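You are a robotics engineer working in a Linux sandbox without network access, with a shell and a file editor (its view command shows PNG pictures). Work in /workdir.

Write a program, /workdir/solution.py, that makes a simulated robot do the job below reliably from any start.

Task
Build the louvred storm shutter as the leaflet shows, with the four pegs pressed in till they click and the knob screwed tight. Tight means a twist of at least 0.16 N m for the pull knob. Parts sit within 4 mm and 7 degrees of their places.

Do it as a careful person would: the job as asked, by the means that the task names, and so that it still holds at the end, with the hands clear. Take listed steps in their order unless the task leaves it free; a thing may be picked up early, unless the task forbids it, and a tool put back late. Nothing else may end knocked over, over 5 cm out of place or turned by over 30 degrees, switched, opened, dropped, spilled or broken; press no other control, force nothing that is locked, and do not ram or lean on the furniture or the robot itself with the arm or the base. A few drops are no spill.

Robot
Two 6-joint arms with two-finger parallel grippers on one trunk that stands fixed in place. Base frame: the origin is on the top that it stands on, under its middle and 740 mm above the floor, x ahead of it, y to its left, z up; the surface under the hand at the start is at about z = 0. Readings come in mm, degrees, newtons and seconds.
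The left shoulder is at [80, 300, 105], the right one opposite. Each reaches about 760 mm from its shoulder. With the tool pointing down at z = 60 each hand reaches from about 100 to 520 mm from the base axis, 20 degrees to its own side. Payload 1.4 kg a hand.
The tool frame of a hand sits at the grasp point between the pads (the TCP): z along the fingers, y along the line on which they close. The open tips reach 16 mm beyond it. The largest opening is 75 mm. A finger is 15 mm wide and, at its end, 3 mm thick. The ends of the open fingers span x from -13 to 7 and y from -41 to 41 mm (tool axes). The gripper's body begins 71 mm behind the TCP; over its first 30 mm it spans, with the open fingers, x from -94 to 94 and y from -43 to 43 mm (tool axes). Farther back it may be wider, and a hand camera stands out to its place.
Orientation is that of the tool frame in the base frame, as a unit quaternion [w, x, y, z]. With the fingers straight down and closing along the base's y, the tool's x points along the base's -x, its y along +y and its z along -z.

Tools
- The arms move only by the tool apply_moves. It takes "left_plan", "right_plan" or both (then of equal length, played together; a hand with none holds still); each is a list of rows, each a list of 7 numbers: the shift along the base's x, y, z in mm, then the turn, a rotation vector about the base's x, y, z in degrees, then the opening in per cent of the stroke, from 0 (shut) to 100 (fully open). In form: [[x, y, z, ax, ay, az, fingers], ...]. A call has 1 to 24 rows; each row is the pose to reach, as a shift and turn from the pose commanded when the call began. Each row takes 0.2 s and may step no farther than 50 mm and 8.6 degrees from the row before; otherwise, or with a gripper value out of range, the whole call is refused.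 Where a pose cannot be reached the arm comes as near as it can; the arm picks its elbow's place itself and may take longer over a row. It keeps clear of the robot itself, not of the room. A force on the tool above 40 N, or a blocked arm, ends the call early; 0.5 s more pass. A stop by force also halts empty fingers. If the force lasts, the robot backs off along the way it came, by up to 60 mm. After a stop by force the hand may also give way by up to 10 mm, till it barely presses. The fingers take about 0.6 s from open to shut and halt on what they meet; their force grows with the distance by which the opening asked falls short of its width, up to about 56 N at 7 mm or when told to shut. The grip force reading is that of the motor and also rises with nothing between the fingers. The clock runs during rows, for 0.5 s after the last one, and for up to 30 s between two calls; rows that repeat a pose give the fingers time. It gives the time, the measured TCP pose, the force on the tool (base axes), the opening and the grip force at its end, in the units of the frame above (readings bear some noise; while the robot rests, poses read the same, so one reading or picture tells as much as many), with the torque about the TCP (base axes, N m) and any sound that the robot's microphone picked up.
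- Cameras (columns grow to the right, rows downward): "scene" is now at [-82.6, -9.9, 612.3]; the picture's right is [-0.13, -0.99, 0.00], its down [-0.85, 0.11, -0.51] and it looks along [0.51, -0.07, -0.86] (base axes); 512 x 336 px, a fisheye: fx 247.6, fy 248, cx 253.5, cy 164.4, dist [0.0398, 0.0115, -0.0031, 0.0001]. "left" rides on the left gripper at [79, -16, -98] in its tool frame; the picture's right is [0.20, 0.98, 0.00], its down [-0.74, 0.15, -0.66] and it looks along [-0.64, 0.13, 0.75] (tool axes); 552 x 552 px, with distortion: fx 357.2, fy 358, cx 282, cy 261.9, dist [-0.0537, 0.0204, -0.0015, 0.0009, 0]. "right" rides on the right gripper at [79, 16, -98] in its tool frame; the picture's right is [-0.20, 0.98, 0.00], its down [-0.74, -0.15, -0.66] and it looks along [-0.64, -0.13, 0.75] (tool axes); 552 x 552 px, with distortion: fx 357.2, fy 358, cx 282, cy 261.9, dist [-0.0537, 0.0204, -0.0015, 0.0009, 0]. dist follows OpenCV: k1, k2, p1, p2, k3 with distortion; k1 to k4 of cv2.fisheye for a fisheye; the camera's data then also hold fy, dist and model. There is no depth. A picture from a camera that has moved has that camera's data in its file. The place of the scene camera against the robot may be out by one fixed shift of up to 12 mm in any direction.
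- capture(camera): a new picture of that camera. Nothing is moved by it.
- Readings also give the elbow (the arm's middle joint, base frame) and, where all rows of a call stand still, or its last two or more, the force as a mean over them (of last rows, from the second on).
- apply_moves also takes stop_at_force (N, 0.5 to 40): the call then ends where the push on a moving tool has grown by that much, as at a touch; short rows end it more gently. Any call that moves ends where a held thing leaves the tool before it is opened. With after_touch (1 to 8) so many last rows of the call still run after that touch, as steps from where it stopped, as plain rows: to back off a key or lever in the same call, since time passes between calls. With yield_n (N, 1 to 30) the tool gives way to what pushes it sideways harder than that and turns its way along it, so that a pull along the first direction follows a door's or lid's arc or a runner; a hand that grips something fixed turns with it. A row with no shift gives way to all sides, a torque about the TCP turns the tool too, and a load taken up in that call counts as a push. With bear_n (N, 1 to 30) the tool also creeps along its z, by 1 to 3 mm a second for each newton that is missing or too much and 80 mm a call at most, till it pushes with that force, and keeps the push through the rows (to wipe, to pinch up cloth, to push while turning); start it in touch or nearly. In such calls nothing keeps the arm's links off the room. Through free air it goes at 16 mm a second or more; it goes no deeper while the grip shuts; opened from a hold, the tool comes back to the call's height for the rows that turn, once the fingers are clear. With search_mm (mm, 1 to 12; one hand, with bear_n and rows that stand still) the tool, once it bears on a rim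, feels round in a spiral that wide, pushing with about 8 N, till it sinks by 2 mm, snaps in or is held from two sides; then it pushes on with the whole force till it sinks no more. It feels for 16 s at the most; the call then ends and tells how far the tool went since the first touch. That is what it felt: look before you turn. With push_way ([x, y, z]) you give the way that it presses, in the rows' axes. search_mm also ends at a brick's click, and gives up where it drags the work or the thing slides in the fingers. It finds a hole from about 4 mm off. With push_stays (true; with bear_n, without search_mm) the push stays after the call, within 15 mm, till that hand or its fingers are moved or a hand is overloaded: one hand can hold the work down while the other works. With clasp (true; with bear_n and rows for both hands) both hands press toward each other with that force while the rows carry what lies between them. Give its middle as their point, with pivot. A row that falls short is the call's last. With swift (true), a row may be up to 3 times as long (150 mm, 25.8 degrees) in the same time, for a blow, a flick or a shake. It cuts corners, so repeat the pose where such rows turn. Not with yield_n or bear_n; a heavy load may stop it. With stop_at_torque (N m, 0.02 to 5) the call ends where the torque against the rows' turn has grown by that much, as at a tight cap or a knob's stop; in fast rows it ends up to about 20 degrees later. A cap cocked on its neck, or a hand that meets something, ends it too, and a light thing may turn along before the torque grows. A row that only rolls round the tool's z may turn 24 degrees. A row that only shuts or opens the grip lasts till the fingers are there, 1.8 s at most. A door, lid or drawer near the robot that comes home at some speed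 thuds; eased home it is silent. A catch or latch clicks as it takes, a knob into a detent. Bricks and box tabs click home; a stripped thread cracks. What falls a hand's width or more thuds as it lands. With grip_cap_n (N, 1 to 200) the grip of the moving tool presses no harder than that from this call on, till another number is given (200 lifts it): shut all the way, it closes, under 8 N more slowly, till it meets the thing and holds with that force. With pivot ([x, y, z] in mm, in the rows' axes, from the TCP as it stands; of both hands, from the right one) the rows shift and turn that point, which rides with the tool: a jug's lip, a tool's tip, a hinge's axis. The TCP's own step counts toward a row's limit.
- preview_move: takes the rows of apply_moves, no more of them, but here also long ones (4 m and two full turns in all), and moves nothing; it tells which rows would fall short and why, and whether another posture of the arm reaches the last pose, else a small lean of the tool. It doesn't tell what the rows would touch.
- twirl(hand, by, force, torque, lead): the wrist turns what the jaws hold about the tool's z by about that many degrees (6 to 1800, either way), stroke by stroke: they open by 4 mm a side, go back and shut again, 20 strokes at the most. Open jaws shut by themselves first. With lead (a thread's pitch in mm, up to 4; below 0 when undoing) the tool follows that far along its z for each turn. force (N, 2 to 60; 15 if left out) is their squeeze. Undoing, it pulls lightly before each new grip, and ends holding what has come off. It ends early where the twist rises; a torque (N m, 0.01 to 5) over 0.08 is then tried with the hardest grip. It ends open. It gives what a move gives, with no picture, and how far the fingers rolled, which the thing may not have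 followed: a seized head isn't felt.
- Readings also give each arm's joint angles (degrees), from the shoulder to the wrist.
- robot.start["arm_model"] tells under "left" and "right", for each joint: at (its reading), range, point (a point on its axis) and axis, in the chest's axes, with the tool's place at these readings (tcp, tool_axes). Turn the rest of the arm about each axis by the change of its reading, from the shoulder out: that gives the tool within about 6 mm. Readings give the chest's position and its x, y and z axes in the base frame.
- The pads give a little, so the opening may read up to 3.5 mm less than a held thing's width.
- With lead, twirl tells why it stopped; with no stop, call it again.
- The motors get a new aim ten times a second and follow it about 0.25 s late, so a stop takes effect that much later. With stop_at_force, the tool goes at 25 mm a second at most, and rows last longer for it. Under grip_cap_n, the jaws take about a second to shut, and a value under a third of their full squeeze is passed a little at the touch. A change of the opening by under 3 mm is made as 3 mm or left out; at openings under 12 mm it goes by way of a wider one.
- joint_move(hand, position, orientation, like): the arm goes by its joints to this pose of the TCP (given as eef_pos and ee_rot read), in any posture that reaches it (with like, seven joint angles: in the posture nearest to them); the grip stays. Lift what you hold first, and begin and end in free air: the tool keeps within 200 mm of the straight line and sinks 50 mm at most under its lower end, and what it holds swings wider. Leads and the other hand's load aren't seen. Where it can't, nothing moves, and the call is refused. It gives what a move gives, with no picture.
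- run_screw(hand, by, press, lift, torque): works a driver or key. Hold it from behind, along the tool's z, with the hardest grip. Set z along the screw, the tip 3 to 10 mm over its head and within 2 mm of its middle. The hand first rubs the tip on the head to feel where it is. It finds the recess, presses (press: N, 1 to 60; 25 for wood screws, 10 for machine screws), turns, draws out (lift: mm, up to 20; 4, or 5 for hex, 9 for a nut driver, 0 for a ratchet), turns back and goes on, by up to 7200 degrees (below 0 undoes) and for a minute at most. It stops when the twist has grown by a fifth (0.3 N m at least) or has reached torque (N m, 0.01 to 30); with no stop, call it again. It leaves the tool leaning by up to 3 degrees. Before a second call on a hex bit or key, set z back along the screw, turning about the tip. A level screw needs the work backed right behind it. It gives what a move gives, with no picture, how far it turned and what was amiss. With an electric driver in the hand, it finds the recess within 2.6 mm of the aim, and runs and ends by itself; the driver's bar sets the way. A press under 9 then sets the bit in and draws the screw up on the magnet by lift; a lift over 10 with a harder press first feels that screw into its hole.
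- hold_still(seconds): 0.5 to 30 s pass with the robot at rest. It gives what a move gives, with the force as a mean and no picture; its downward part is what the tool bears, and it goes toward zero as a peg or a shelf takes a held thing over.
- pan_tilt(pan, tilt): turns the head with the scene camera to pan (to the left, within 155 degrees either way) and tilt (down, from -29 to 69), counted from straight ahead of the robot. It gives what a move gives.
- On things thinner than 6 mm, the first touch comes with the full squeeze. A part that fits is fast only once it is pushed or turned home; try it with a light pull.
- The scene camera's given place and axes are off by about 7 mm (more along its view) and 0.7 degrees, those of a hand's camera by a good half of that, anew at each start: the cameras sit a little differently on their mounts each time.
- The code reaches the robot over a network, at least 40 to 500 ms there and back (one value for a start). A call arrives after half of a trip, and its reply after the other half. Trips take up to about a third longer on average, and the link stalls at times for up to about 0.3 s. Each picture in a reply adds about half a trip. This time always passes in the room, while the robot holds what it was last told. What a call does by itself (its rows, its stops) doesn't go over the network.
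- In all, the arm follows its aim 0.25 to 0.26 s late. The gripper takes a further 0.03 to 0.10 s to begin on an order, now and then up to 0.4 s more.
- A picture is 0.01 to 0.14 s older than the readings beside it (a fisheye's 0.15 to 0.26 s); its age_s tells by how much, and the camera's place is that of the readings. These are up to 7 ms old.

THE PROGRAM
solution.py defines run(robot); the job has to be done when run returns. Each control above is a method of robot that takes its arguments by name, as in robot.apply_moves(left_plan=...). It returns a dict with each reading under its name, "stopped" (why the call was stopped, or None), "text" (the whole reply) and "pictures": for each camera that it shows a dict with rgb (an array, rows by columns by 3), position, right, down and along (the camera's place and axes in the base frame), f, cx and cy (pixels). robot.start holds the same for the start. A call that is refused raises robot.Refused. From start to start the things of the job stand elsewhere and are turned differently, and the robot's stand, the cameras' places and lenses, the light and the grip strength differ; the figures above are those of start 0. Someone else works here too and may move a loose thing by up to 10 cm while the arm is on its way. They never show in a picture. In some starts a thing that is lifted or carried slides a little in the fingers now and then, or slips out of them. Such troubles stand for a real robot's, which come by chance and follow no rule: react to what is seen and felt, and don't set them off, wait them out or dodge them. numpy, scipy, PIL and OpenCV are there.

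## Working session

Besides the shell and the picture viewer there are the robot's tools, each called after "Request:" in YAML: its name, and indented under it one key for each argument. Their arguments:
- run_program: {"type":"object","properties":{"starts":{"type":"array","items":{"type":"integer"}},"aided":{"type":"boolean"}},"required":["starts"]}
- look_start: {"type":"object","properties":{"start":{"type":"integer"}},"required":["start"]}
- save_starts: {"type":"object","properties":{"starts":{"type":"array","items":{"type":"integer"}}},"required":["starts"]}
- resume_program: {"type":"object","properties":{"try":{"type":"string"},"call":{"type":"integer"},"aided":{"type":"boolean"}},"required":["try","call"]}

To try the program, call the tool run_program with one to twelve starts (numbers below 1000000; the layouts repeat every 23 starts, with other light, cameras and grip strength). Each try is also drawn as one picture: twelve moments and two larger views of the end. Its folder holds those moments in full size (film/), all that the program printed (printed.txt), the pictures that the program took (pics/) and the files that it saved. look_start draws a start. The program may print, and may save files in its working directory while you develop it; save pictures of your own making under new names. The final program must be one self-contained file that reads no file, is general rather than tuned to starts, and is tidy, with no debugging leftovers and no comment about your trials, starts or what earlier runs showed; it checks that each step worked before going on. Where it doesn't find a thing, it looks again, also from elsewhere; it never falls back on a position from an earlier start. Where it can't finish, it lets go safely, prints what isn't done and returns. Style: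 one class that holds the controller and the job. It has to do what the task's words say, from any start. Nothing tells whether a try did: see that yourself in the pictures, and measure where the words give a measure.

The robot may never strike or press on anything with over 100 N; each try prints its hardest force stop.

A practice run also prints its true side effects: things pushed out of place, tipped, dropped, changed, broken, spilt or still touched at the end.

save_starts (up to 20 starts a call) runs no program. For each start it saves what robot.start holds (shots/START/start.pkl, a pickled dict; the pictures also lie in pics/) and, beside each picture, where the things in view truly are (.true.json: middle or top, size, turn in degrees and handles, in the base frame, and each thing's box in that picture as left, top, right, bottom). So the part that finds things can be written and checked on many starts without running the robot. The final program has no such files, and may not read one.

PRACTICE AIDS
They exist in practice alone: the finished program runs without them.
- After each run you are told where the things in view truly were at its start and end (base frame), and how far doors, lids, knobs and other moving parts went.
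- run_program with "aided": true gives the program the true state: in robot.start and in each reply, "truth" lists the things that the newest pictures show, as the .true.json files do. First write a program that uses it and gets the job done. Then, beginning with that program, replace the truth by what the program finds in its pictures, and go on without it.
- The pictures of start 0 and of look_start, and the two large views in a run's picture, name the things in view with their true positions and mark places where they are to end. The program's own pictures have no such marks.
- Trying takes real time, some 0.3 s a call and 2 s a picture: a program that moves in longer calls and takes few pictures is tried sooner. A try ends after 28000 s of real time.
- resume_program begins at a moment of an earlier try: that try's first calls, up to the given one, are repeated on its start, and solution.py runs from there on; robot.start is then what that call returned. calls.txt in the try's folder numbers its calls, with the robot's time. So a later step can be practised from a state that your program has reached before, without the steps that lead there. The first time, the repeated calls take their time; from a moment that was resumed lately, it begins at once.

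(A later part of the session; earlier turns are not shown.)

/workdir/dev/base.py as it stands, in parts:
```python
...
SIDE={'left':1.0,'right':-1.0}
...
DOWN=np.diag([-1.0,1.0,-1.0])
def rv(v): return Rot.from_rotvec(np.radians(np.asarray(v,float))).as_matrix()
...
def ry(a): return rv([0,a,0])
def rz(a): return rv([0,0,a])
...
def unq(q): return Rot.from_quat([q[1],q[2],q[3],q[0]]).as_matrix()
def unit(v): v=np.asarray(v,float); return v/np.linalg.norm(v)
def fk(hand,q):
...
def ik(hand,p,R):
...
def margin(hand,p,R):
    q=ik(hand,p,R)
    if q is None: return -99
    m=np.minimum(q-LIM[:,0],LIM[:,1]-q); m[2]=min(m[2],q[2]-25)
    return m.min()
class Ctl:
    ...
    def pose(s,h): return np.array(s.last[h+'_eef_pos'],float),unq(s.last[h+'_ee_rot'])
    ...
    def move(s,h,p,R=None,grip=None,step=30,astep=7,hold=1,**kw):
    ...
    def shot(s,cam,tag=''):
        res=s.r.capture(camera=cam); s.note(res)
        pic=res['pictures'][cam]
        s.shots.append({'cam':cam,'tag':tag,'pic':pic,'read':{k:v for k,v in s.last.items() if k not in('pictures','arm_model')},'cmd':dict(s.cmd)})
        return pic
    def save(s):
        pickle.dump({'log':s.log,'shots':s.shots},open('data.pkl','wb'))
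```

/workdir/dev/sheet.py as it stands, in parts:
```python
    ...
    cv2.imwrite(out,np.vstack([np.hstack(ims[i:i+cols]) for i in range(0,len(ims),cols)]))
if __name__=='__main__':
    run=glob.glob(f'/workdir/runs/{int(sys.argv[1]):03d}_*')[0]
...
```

View /workdir/v/a.png

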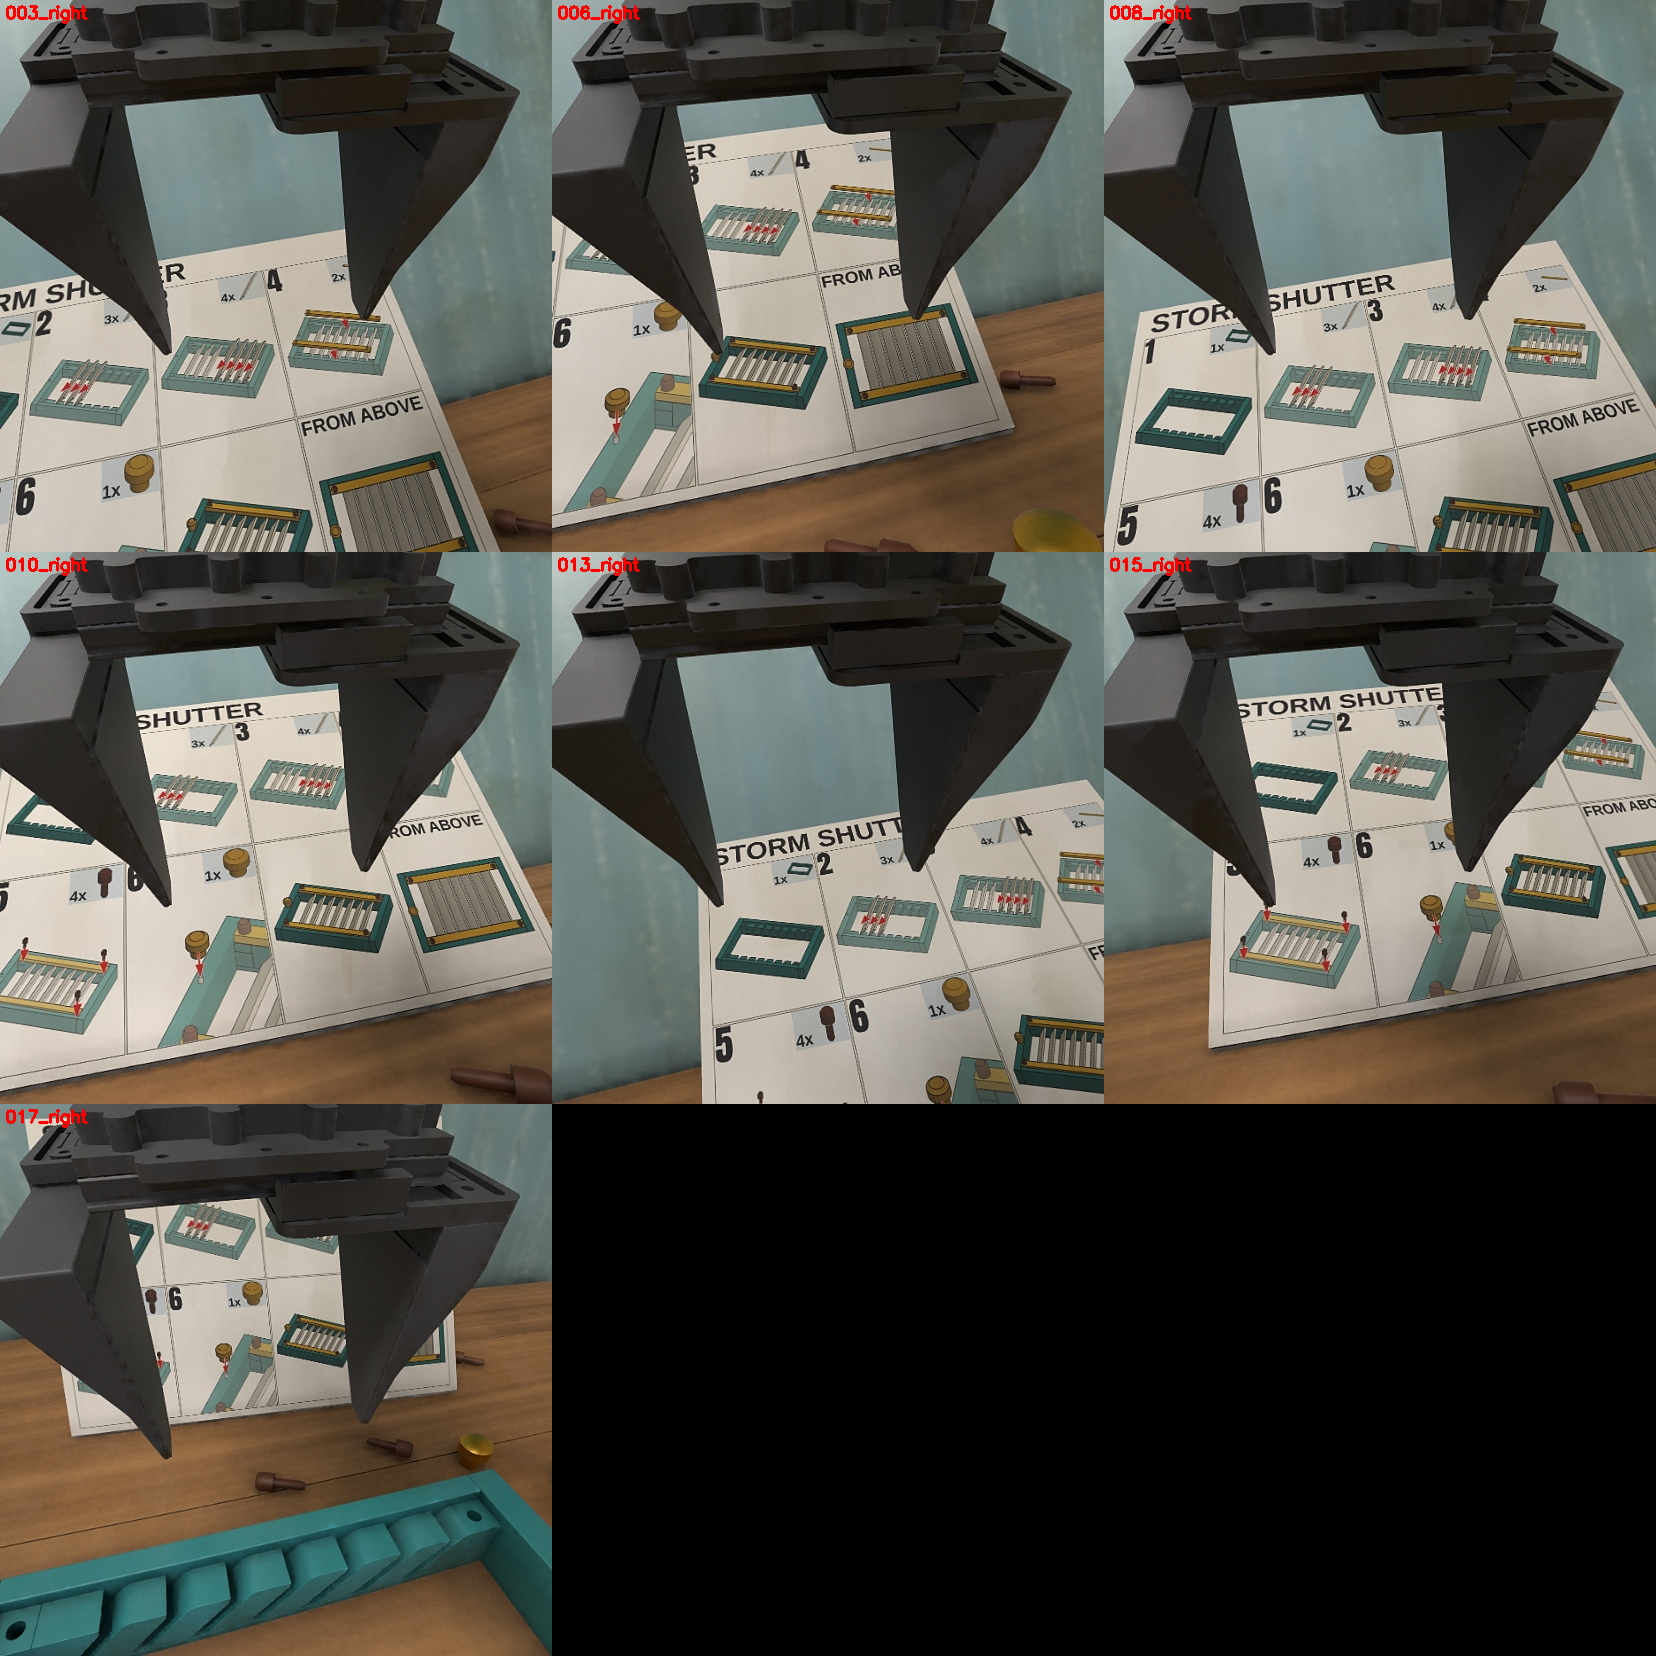

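View /workdir/v/b.png

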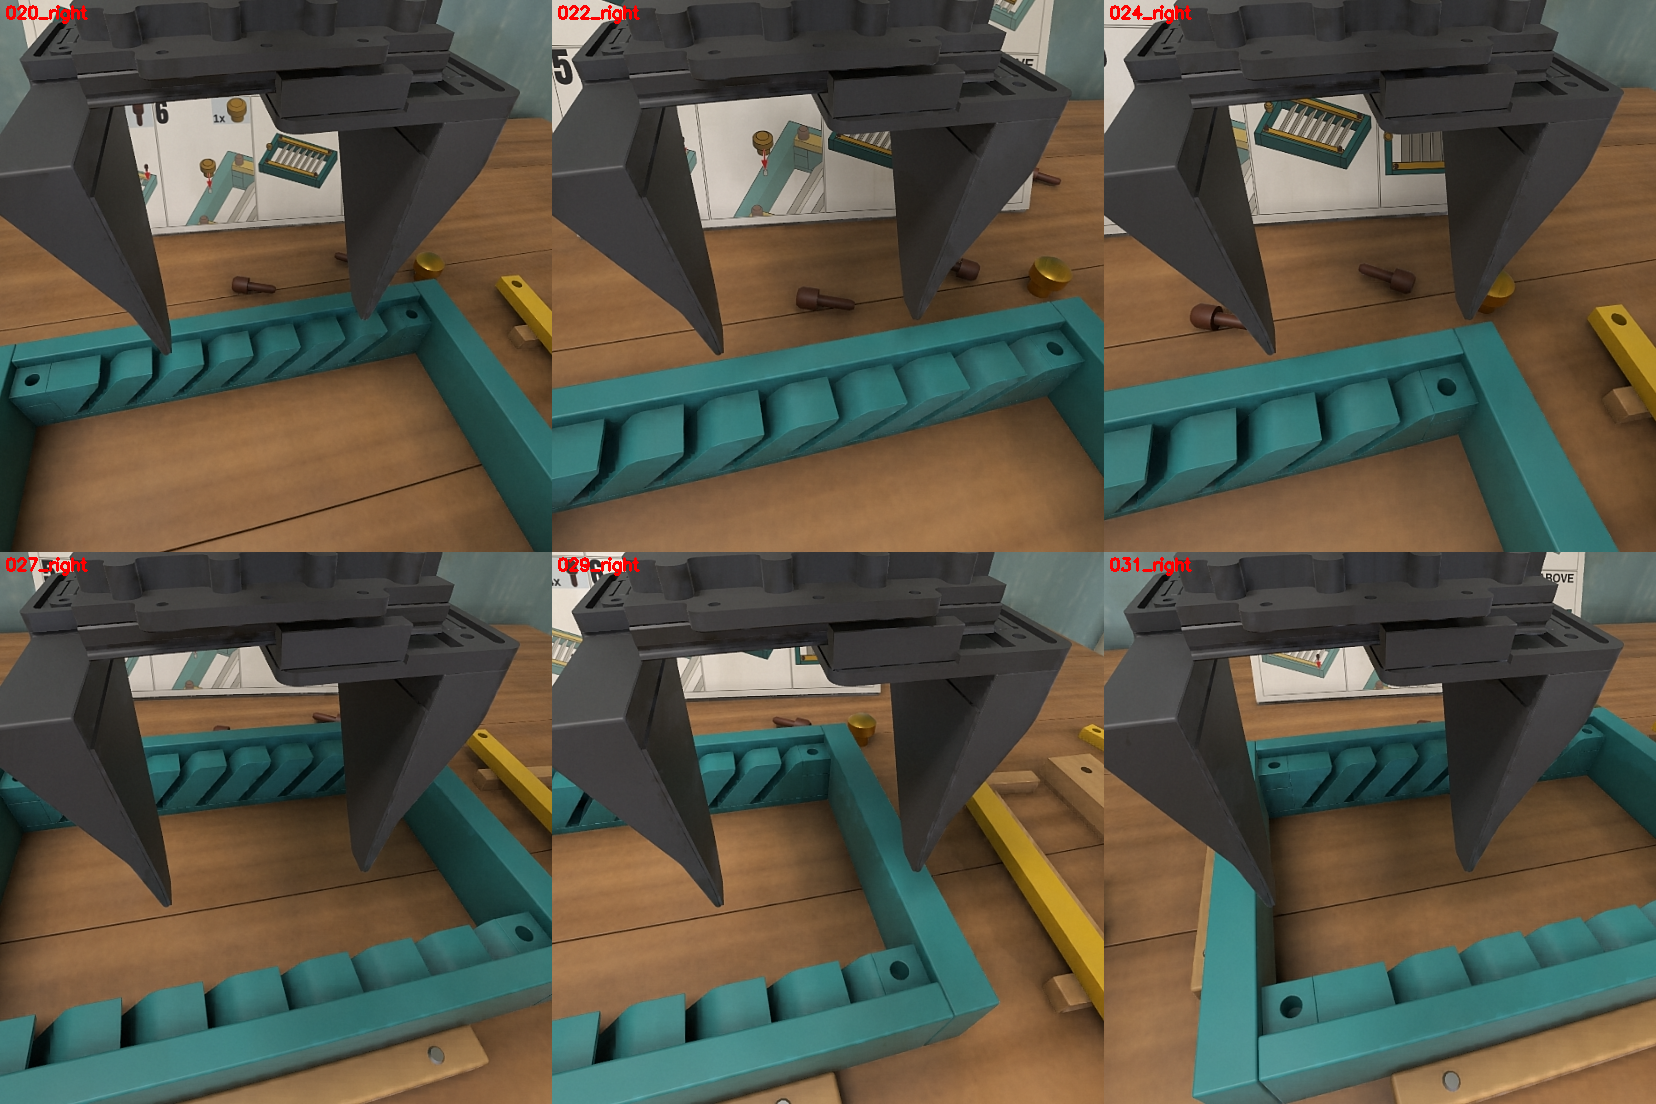

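View /workdir/v/c.png

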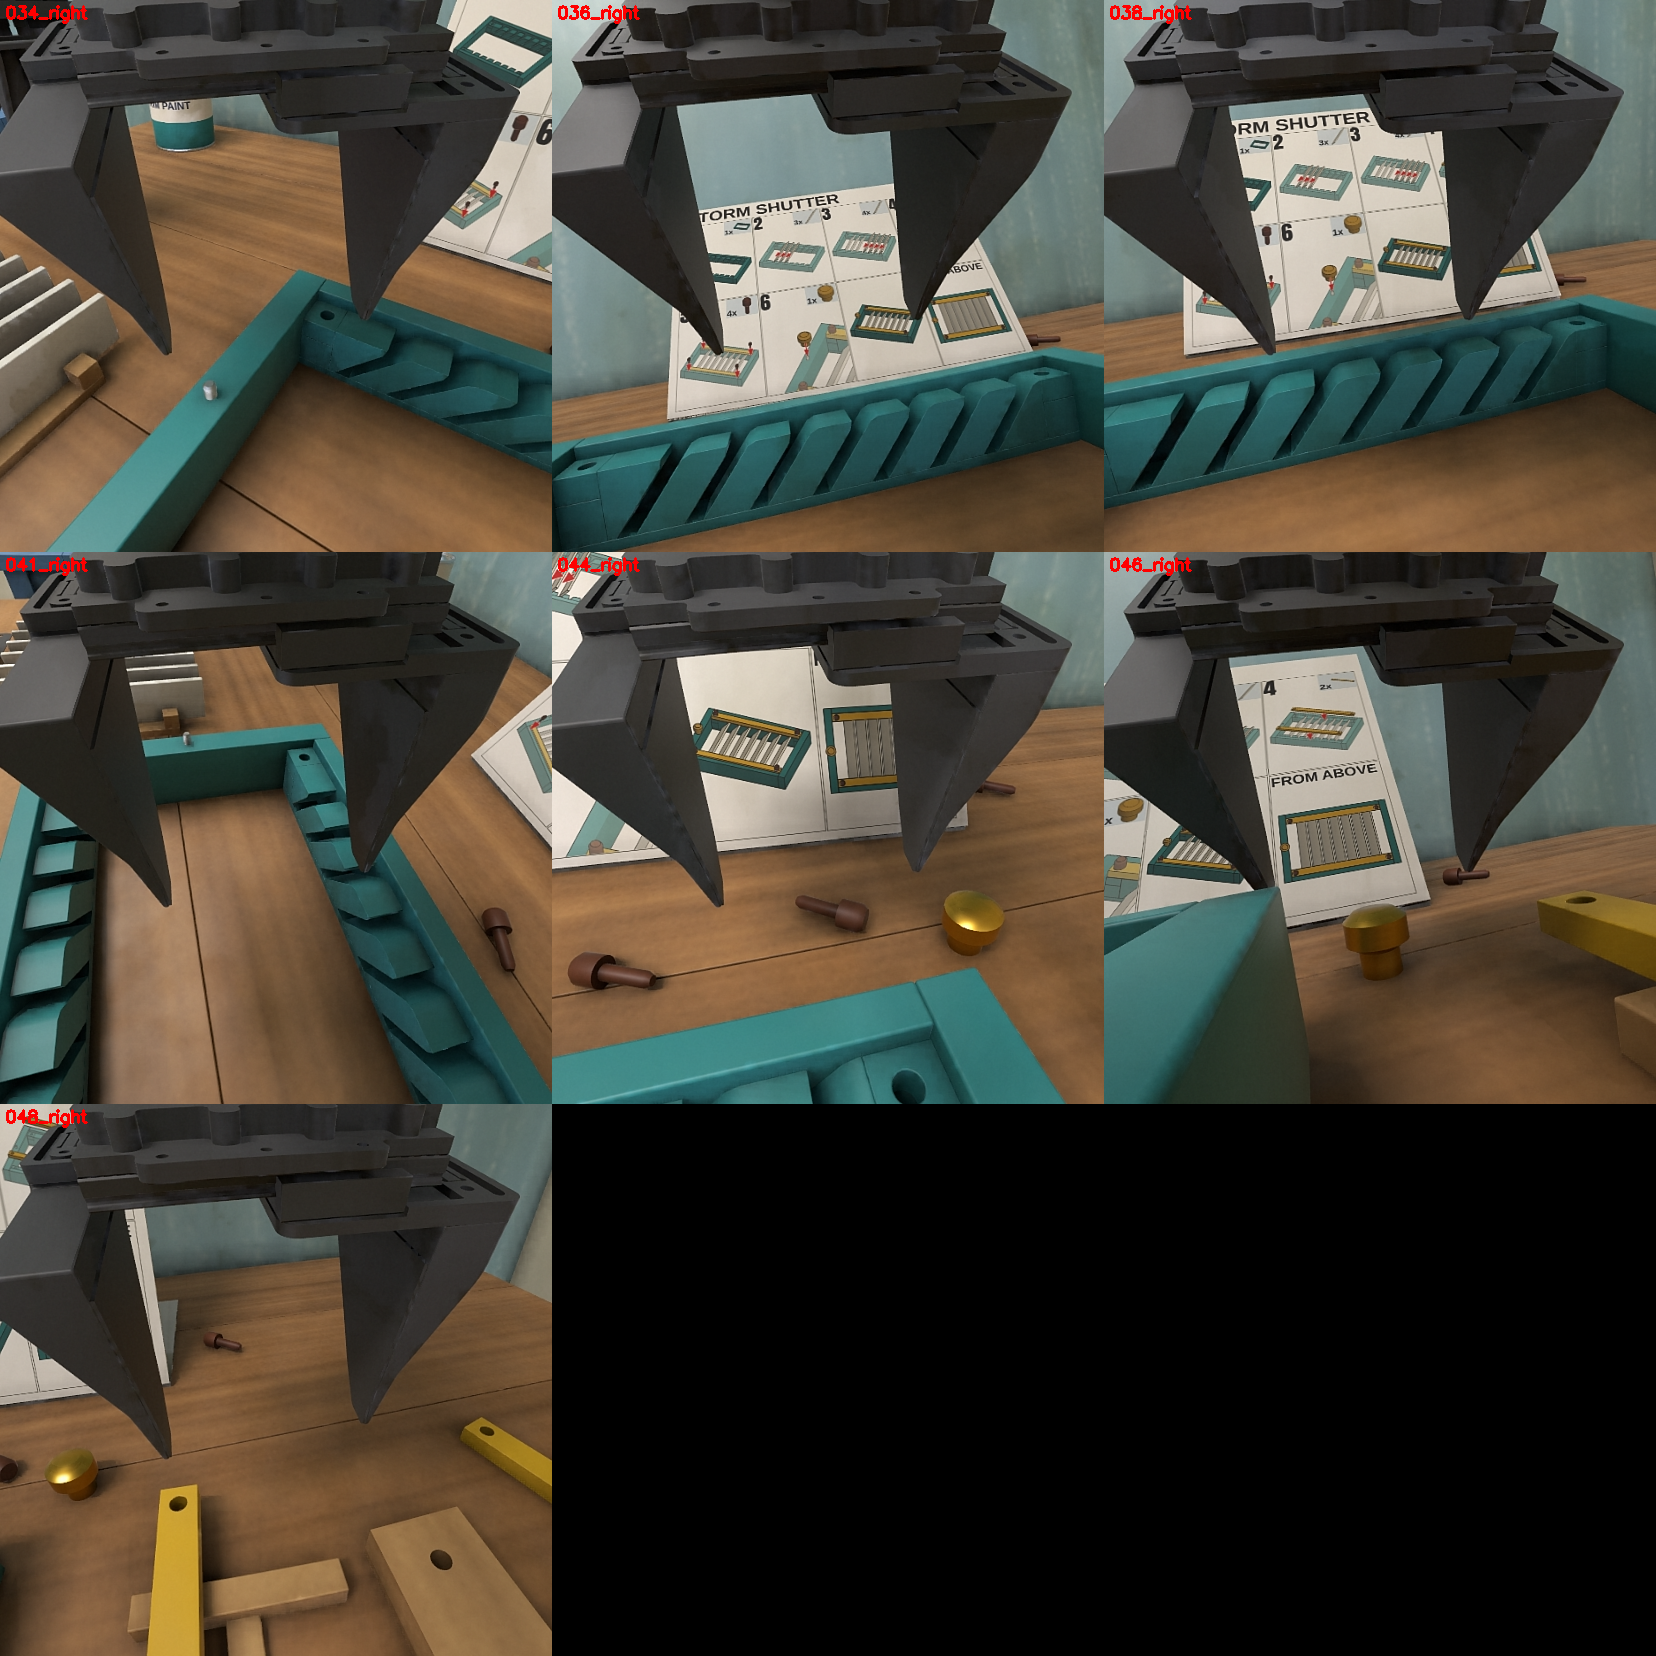

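View /workdir/v/d.png

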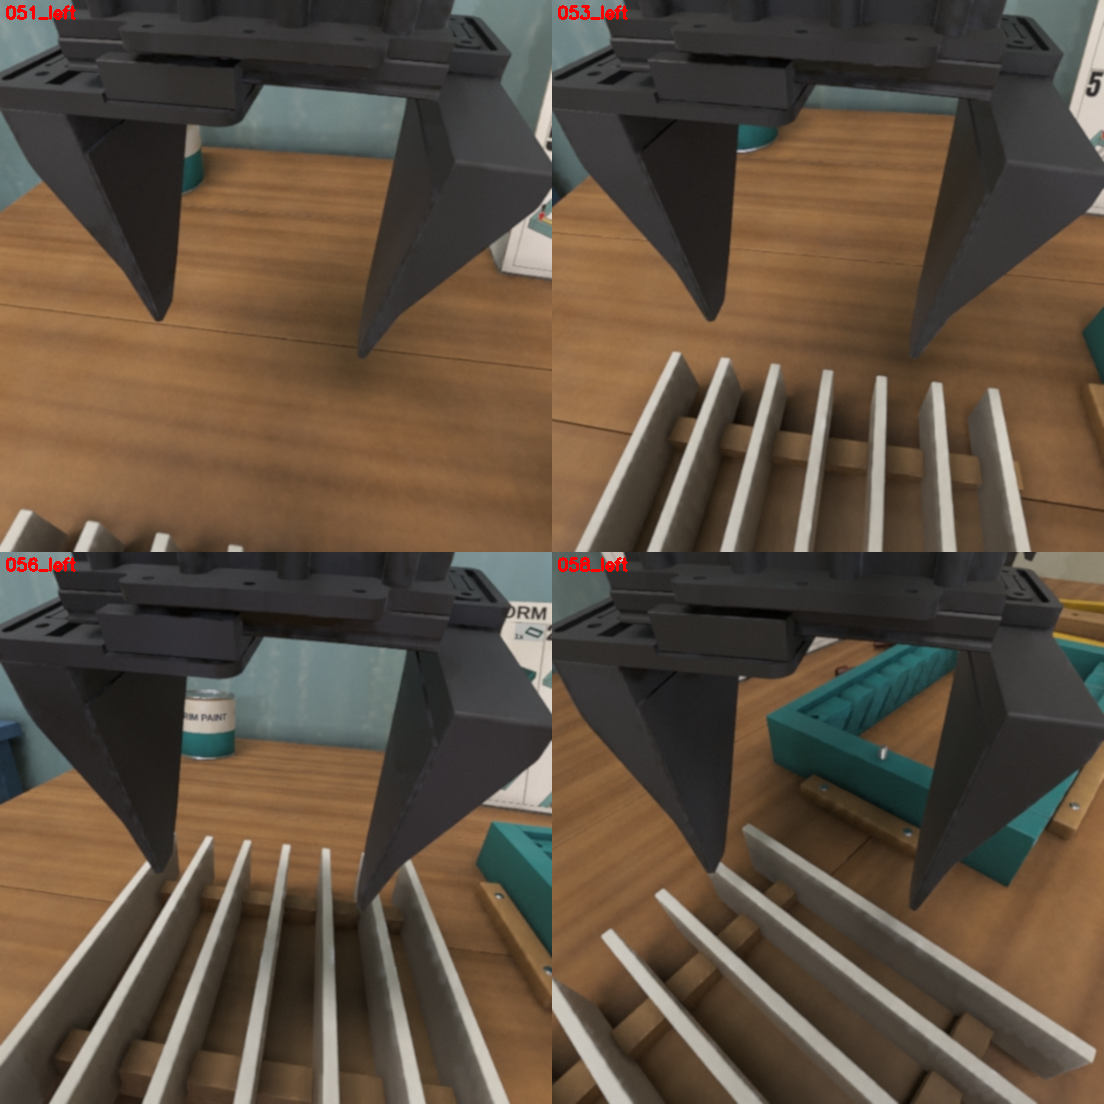

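```bash
cd /workdir; cat > dev/zoom.py <<'E'
import sys,cv2,numpy as np
def zoom(f,x0,y0,x1,y1,k,out,gain=1.0):
    im=cv2.imread(f)
    if im.shape[0]==im.shape[1]: im=im[::-1,::-1]
    im=cv2.resize(np.ascontiguousarray(im[y0:y1,x0:x1]),None,fx=k,fy=k,interpolation=cv2.INTER_CUBIC)
    im=np.clip(im*gain,0,255).astype(np.uint8)
    for x in range(-(-x0//20)*20,x1,20):
        X=int((x-x0+.5)*k); cv2.line(im,(X,0),(X,8),(0,255,255),1); cv2.putText(im,str(x),(X-12,20),0,0.4,(0,255,255),1)
    for y in range(-(-y0//20)*20,y1,20):
        Y=int((y-y0+.5)*k); cv2.line(im,(0,Y),(8,Y),(0,255,255),1); cv2.putText(im,str(y),(10,Y+4),0,0.4,(0,255,255),1)
    cv2.imwrite(out,im)
if __name__=='__main__':
    a=sys.argv; zoom(a[1],*map(int,a[2:7]),a[7],float(a[8]) if len(a)>8 else 1)
E
python3 dev/zoom.py runs/004_start13/pics/036_right.png 0 330 552 552 3 v/a.png 1.8;python3 dev/zoom.py runs/004_start13/pics/024_right.png 0 290 552 552 3 v/b.png 1.5;python3 dev/zoom.py runs/004_start13/pics/031_right.png 0 140 552 552 3 v/c.png 1.5
```

```text
(no output)
```

View /workdir/v/a.png

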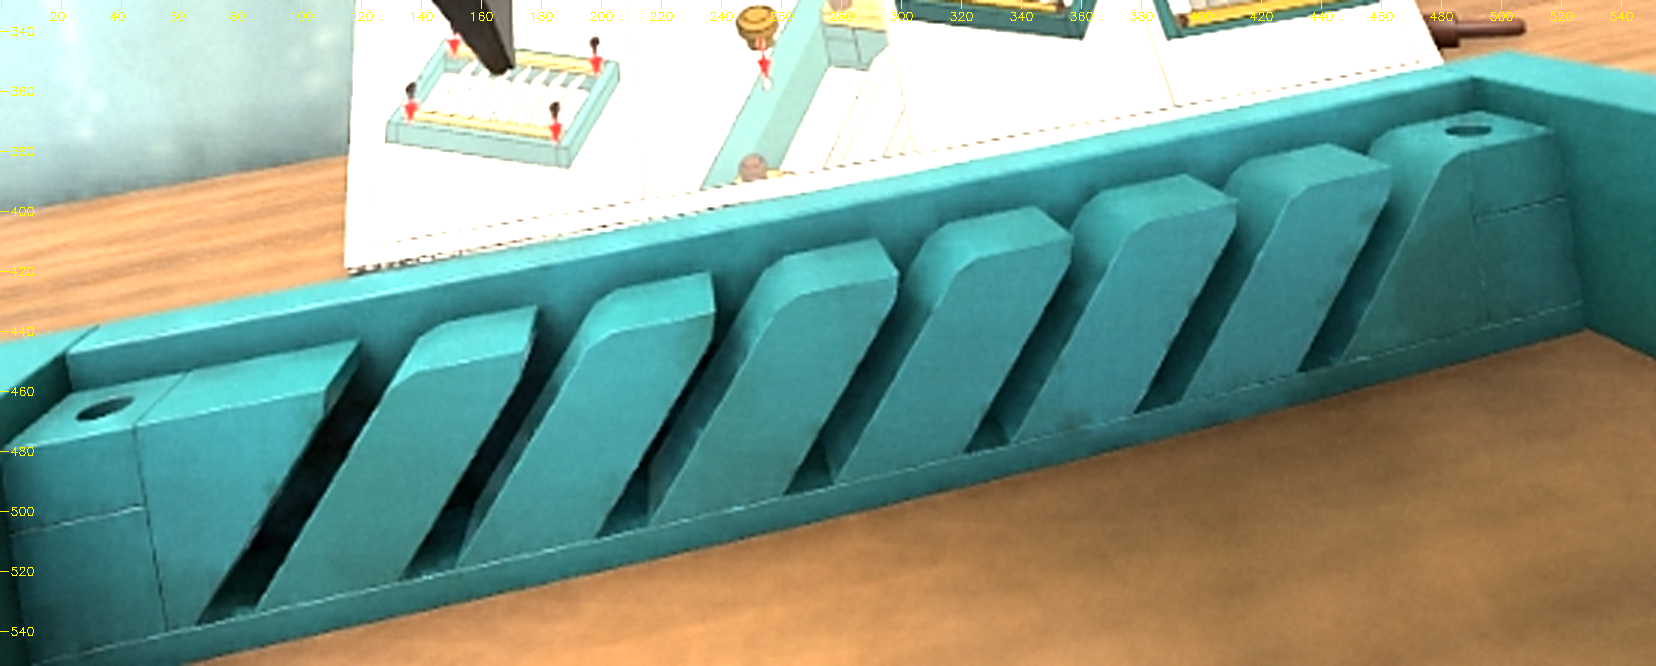

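View /workdir/v/b.png

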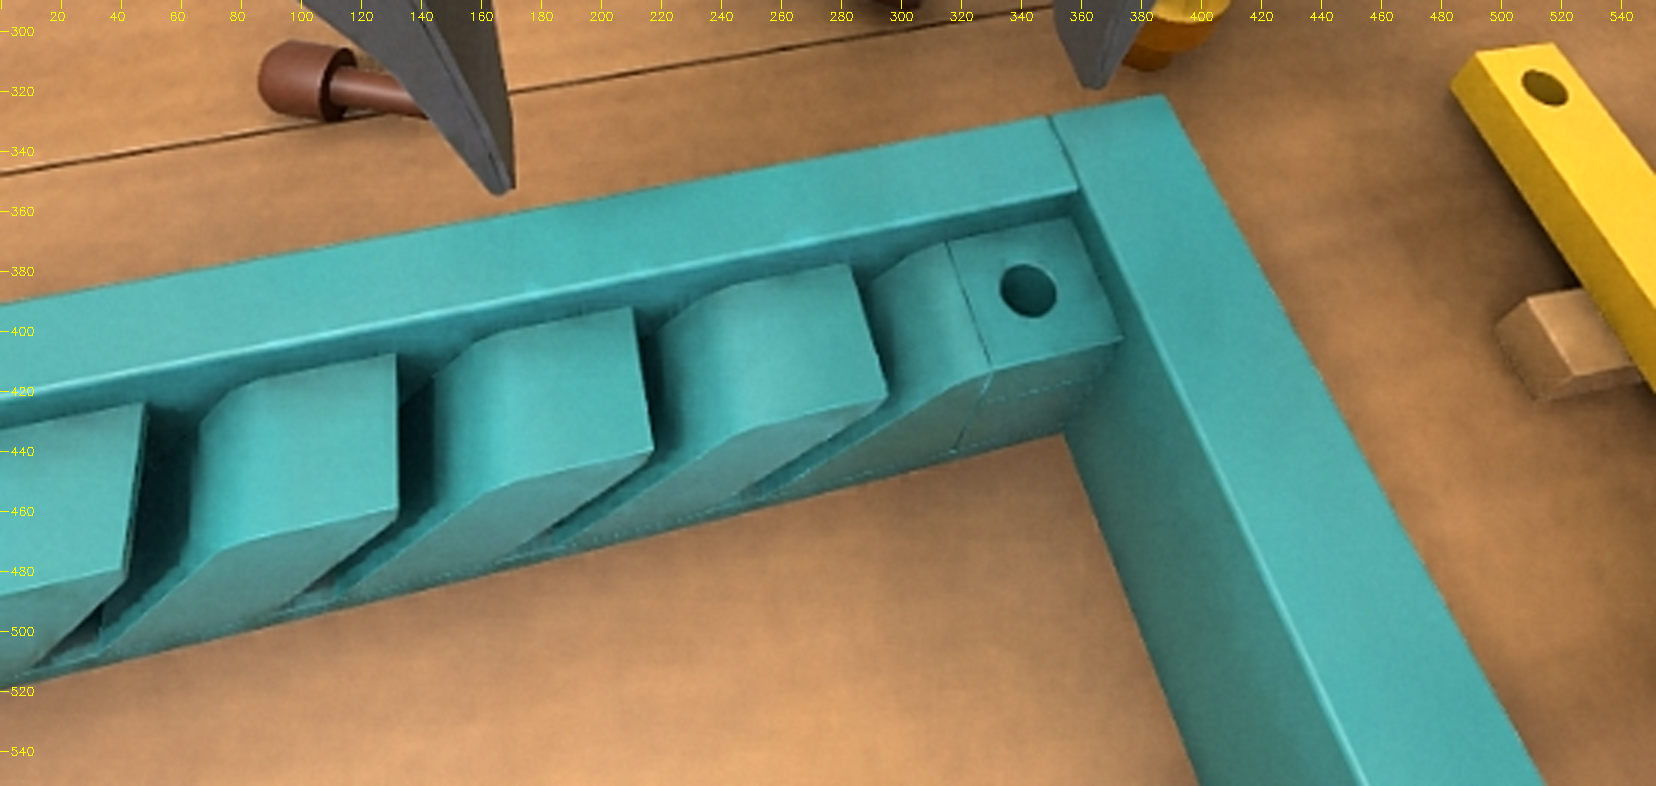

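View /workdir/v/c.png

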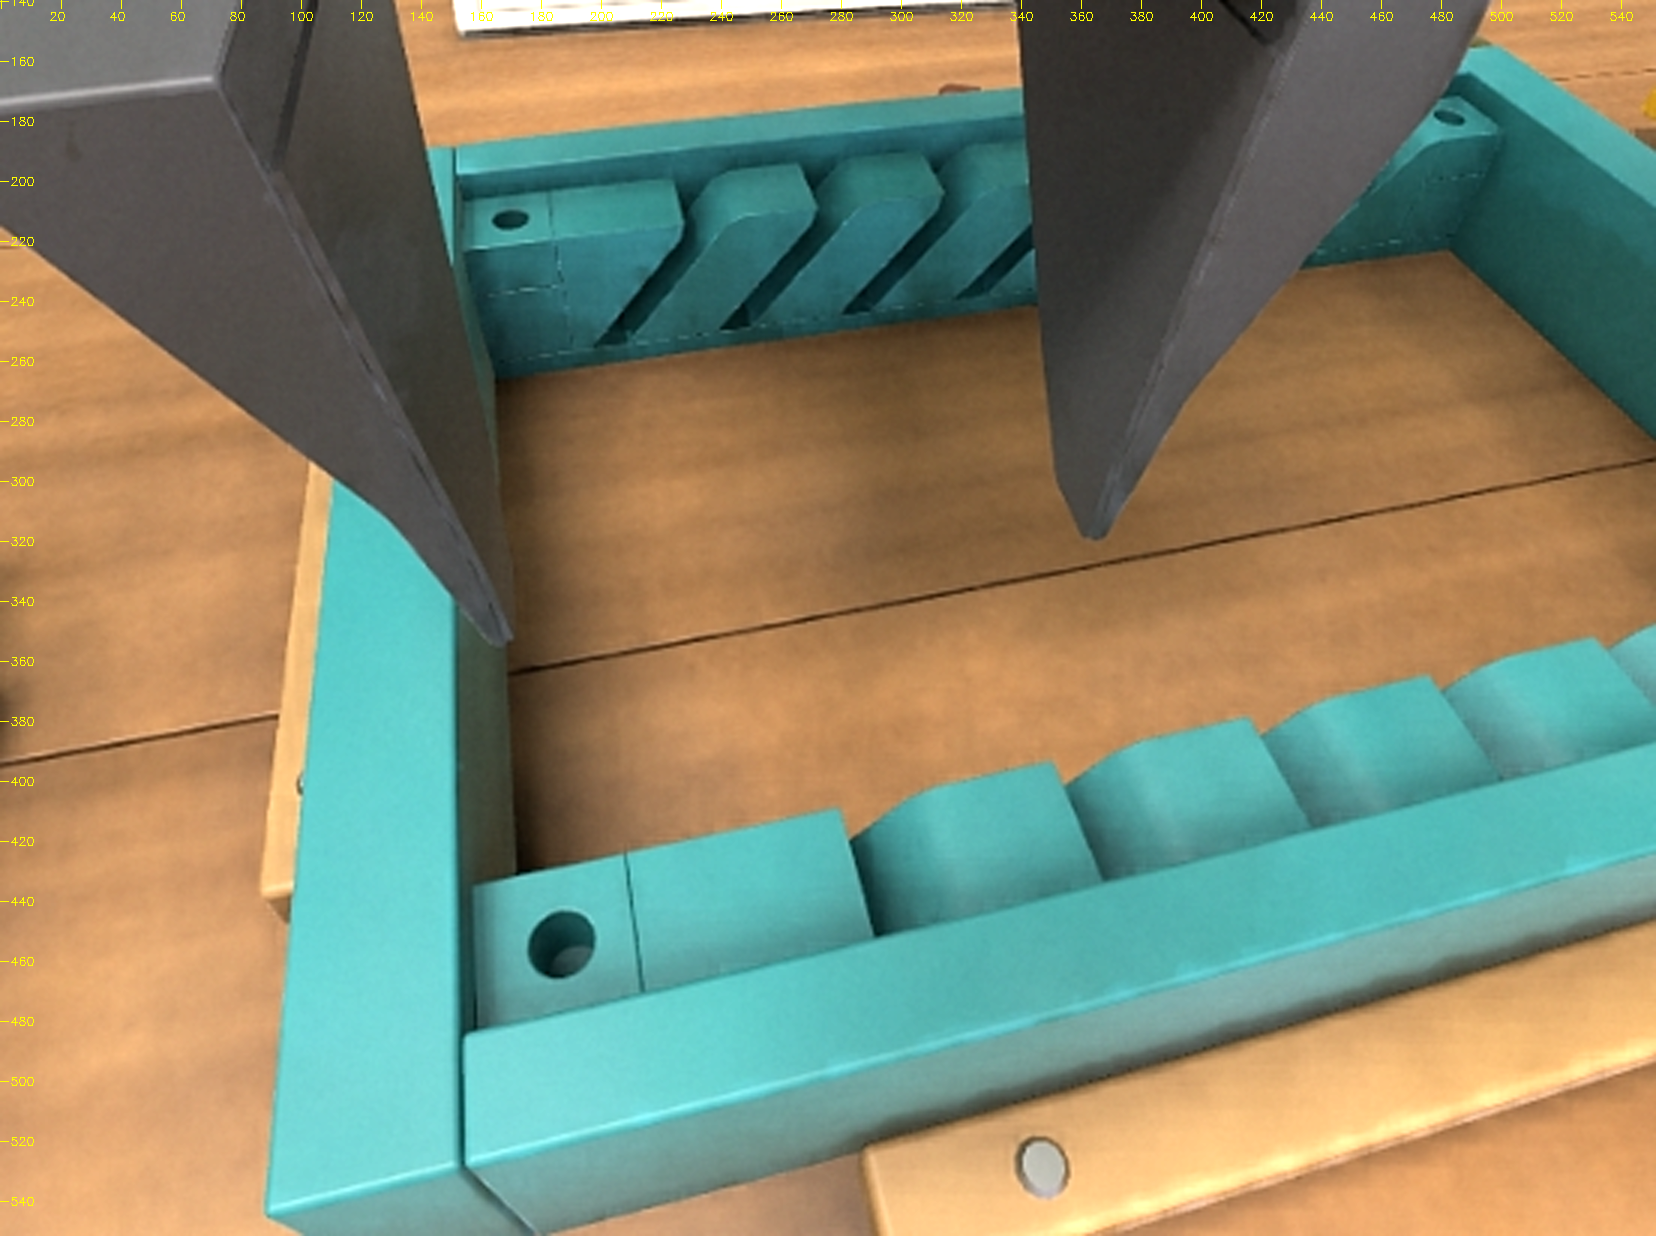

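```bash
cd /workdir; cat > dev/ba.py <<'E'
from base import *
from scipy.optimize import least_squares
import json
def cam(n):
    j=json.load(open(f'/workdir/runs/004_start13/pics/{n:03d}_right.json'))
    R=np.c_[j['right'],j['down'],j['along']]; u,_,v=np.linalg.svd(R)
    return np.array(j['position'])-[313,-160,0],u@v,j
def proj(P,p,R,j):
    K=np.array([[j['f'],0,j['cx']],[0,j['fy'],j['cy']],[0,0,1]])
    return cv2.projectPoints((np.array(P,float)-p)@R,np.zeros(3),np.zeros(3),K,np.array(j['dist'],float))[0][:,0]
P0=dict(H=50,Xi=99,Yi=148,Xc=79,Hc=40,hx=89,hy=136,t0=90,pitch=31,b0=115,c0=105,Hf=5,Yb=126,Yk=147,Hb=22)
obs={36:(330,[('hx,hy,Hc',105,409),('hx,-hy,Hc',1468,130),('115,-170,H',1505,52),('Xi,-Yi,H',1475,80),('Xi,Yi,H',68,354),('115,Yi,H',97,326),('Xc,-Yi,0',1587,329),('Xc,-Yk,Hc',1555,129),('Xc,Yb,Hc',134,426),('Xc,Yb,Hb',143,507),('Xc,Yb,Hf',164,632),('Xc,-Yb,Hb',1476,217)]+
 [(f'Xi,t0-{k}*pitch,Hc',*p) for k,p in enumerate([(359,341),(536,306),(709,272),(876,239),(1035,206),(1187,174),(1332,143)])]+
 [(f'Xc,t0-{k}*pitch,Hc',*p) for k,p in enumerate([(324,393),(529,354),(714,317),(896,280),(1071,243),(1236,206),(1391,171)])]+
 [(f'Xc,b0-{k}*pitch,Hf',*p) for k,p in enumerate([(197,624),(398,581),(594,538),(782,495),(963,453),(1134,413),(1297,373)])]+
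 [(f'Xc,c0-{k}*pitch,Hf',*p) for k,p in enumerate([(256,612),(456,569),(649,526),(835,484),(1012,442),(1181,402),(1341,363)])]),
 24:(290,[('hx,-hy,Hc',1028,290),('115,-170,H',1166,94),('115,-Yi,H',1049,116),('Xi,-Yi,H',1082,187),('Xc,-Yk,Hc',1124,338),('Xc,-Yb,Hc',992,371),('Xi,-Yb,Hc',945,240),('Xc,-Yi,0',1064,433)]+
 [(f'Xi,t0-{k+3}*pitch,Hc',*p) for k,p in enumerate([(146,402),(396,353),(633,306),(850,263)])]+
 [(f'Xc,t0-{k+3}*pitch,Hc',*p) for k,p in enumerate([(124,567),(398,506),(654,448),(887,394)])]),
 31:(140,[('hx,hy,Hc',510,219),('hx,-hy,Hc',1449,118),('-hx,hy,Hc',561,944),('-115,170,H',266,1213),('-115,Yi,H',464,1164),('-Xi,Yi,H',464,1036),('-Xc,Yk,Hc',474,884),('-Xc,Yb,Hc',626,853),('115,Yi,H',455,148),('Xi,Yi,H',457,175),('Xc,Yi,0',496,380),('Xc,-Yi,0',1450,250),('115,-170,H',1492,45)]+
 [(f'-Xc,t0-{k}*pitch,Hc',*p) for k,p in enumerate([(839,808),(1053,761),(1250,716),(1430,675),(1594,637)])]+
 [(f'Xi,t0-{k}*pitch,Hc',*p) for k,p in enumerate([(673,179),(799,164),(924,153)])])}
names=list(P0)
def res(x):
    par=dict(zip(names,x)); out=[]
    for i,(n,(y0,o)) in enumerate(obs.items()):
        p,R,j=cam(n); d=x[len(names)+6*i:][:6]
        uv=np.array([[551-(a[1]/3-.5+.17),551-(a[2]/3-.5+.17+y0)] for a in o])
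        out.append((proj([eval(a[0],{},par) for a in o],p+d[:3],rv(d[3:])@R,j)-uv).ravel())
    return np.concatenate(out)
r=least_squares(res,np.r_[list(P0.values()),np.zeros(6*len(obs))],loss='soft_l1')
print(dict(zip(names,r.x.round(2).tolist()))); print(r.x[len(names):].reshape(-1,6)); print(np.std(r.fun),np.abs(r.fun).max())
E
cd dev; python3 ba.py
```

```text
{'H': 49.05, 'Xi': 100.5, 'Yi': 148.47, 'Xc': 78.61, 'Hc': 41.27, 'hx': 89.61, 'hy': 136.59, 't0': 94.49, 'pitch': 34.17, 'b0': 121.57, 'c0': 111.8, 'Hf': 5.95, 'Yb': 126.62, 'Yk': 148.03, 'Hb': 27.91}
[[-4.63  3.94  1.14  0.53 -0.9  -1.64]
 [-3.78  3.64 -0.22 -1.45 -1.26 -1.6 ]
 [-4.89  6.19 -4.25 -1.37 -2.65 -1.96]]
0.5585176407100367 2.236155064944512
```

```bash
cd /workdir; cat > dev/t2.py <<'E'
from base import *
for h in SIDE:
  for s in range(0,23,2):
    d=pickle.load(open(f'../shots/{s}/start.pkl','rb'))
    p=np.array(d[h+'_eef_pos']);R=unq(d[h+'_ee_rot']);pic=d['pictures'][h]
    print(h,s,R.T@(pic['position']-p),R.T@pic['along'],R.T@pic['right'],pic['f'],pic['fy'],pic['cx'],pic['cy'],pic['dist']*100)
E
cd dev; python3 t2.py; cd ..; cat > dev/x2.py <<'E'
CAM={'left':np.array([79,-16,-98.]),'right':np.array([79,16,-98.])}
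def viewpose(h,target,R,d):
    return np.array(target,float)-R@(CAM[h]+d*unit([-0.33,0.07*SIDE[h],1.03]))
def run(robot):
    c=Ctl(robot)
    def go(h,p,R,tag=None,**kw):
        m=margin(h,np.array(p,float),R)
        if m<1: print('skip',tag,p,m); return False
        res=c.move(h,p,R,hold=2,**kw)
        if tag: c.shot(h,tag)
        return True
    # fingers over the bare table
    go('left',[330,560,110],rz(30)@ry(-5)@DOWN)
    go('right',[230,-650,90],rz(-60)@ry(0)@DOWN)
    for g in (100,75,50,25,8,0):
        for h in SIDE:
            c.move(h,c.cmd[h][0],grip=g,hold=5); c.shot(h,f'fing{g}'); print(h,g,c.last[h+'_width'],c.last[h+'_finger_force'])
    # friction: joint steps
    h='right'
    go(h,[350,-300,150],ry(-20)@DOWN,grip=100)
    q0=ik(h,*c.cmd[h])
    for j in range(6):
        for dq in (4,3.5,3,2.5,2,1.5,1,.5,0,-.5,-1,-1.5,-2,-1,0):
            q=q0.copy(); q[j]+=dq
            c.move(h,*fk(h,q),hold=1)
            print('J',j,dq,ik(h,*c.pose(h))-q0,np.delete(c.last[h+'_joint angles'],2)-q0,c.last[h+'_wrist_force'])
    # the right gripper seen by the left camera
    Rl=rz(-90)@ry(-60)@DOWN
    pl=viewpose('left',[330,-120,220],Rl,300)
    go('left',[330,300,220],rz(-30)@ry(-35)@DOWN)
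    print(pl,go('left',pl,Rl))
    for yaw,g in ((0,100),(0,8),(45,8),(90,8),(90,100),(-60,100)):
        if go('right',[330,-120,140],rz(yaw)@DOWN,grip=g):
            c.move('right',c.cmd['right'][0],hold=3); c.shot('left','side')
    c.save()
E
cat dev/base.py dev/x2.py > solution.py
```

```text
left 0 [ 77.81 -16.56 -96.5 ] [-0.64  0.13  0.76] [ 0.21  0.98 -0.  ] 357.2 358.0 282.0 261.9 [-5.37  2.04 -0.15  0.09  0.  ]
left 2 [ 77.73 -15.72 -96.78] [-0.64  0.13  0.75] [ 0.2   0.98 -0.  ] 357.2 358.0 282.0 261.9 [-5.37  2.04 -0.15  0.09  0.  ]
left 4 [ 79.03 -15.71 -96.94] [-0.64  0.13  0.76] [0.2  0.98 0.  ] 357.2 358.0 282.0 261.9 [-5.37  2.04 -0.15  0.09  0.  ]
left 6 [ 78.42 -15.41 -96.7 ] [-0.64  0.13  0.75] [0.2  0.98 0.  ] 357.2 358.0 282.0 261.9 [-5.37  2.04 -0.15  0.09  0.  ]
left 8 [ 78.22 -15.48 -96.89] [-0.64  0.13  0.75] [0.2  0.98 0.  ] 357.2 358.0 282.0 261.9 [-5.37  2.04 -0.15  0.09  0.  ]
left 10 [ 79.58 -16.68 -97.04] [-0.65  0.13  0.75] [0.21 0.98 0.  ] 357.2 358.0 282.0 261.9 [-5.37  2.04 -0.15  0.09  0.  ]
left 12 [ 79.   -16.57 -97.24] [-0.64  0.13  0.76] [ 0.2   0.98 -0.  ] 357.2 358.0 282.0 261.9 [-5.37  2.04 -0.15  0.09  0.  ]
left 14 [ 77.78 -16.96 -96.23] [-0.64  0.13  0.75] [0.2  0.98 0.  ] 357.2 358.0 282.0 261.9 [-5.37  2.04 -0.15  0.09  0.  ]
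left 16 [ 79.04 -15.77 -97.3 ] [-0.64  0.13  0.75] [ 0.2   0.98 -0.  ] 357.2 358.0 282.0 261.9 [-5.37  2.04 -0.15  0.09  0.  ]
left 18 [ 78.93 -15.5  -96.76] [-0.64  0.13  0.75] [ 0.2   0.98 -0.  ] 357.2 358.0 282.0 261.9 [-5.37  2.04 -0.15  0.09  0.  ]
left 20 [ 79.3  -15.99 -96.58] [-0.64  0.13  0.75] [0.21 0.98 0.  ] 357.2 358.0 282.0 261.9 [-5.37  2.04 -0.15  0.09  0.  ]
left 22 [ 77.91 -15.86 -96.84] [-0.64  0.13  0.75] [0.21 0.98 0.  ] 357.2 358.0 282.0 261.9 [-5.37  2.04 -0.15  0.09  0.  ]
right 0 [ 79.25  15.96 -98.28] [-0.64 -0.13  0.76] [-0.2   0.98  0.  ] 357.2 358.0 282.0 261.9 [-5.37  2.04 -0.15  0.09  0.  ]
right 2 [ 79.21  15.85 -98.67] [-0.64 -0.13  0.75] [-0.2   0.98 -0.  ] 357.2 358.0 282.0 261.9 [-5.37  2.04 -0.15  0.09  0.  ]
right 4 [ 77.49  15.71 -98.71] [-0.64 -0.13  0.76] [-0.2   0.98  0.  ] 357.2 358.0 282.0 261.9 [-5.37  2.04 -0.15  0.09  0.  ]
right 6 [ 78.31  15.85 -98.43] [-0.64 -0.13  0.75] [-0.2   0.98  0.  ] 357.2 358.0 282.0 261.9 [-5.37  2.04 -0.15  0.09  0.  ]
right 8 [ 78.71  15.45 -98.23] [-0.64 -0.13  0.75] [-0.2   0.98 -0.  ] 357.2 358.0 282.0 261.9 [-5.37  2.04 -0.15  0.09  0.  ]
right 10 [ 78.09  17.17 -97.96] [-0.64 -0.13  0.75] [-0.2   0.98  0.  ] 357.2 358.0 282.0 261.9 [-5.37  2.04 -0.15  0.09  0.  ]
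right 12 [ 78.38  16.91 -98.11] [-0.64 -0.13  0.75] [-0.2   0.98 -0.  ] 357.2 358.0 282.0 261.9 [-5.37  2.04 -0.15  0.09  0.  ]
right 14 [ 79.22  16.64 -98.48] [-0.64 -0.13  0.75] [-0.2   0.98  0.  ] 357.2 358.0 282.0 261.9 [-5.37  2.04 -0.15  0.09  0.  ]
right 16 [ 77.56  16.16 -98.18] [-0.64 -0.13  0.75] [-0.2   0.98 -0.  ] 357.2 358.0 282.0 261.9 [-5.37  2.04 -0.15  0.09  0.  ]
right 18 [ 77.85  15.55 -98.42] [-0.64 -0.13  0.75] [-0.2   0.98  0.  ] 357.2 358.0 282.0 261.9 [-5.37  2.04 -0.15  0.09  0.  ]
right 20 [ 77.71  16.4  -98.28] [-0.64 -0.13  0.75] [-0.2   0.98  0.  ] 357.2 358.0 282.0 261.9 [-5.37  2.04 -0.15  0.09  0.  ]
right 22 [ 79.01  15.93 -98.44] [-0.64 -0.13  0.75] [-0.2   0.98  0.  ] 357.2 358.0 282.0 261.9 [-5.37  2.04 -0.15  0.09  0.  ]
```

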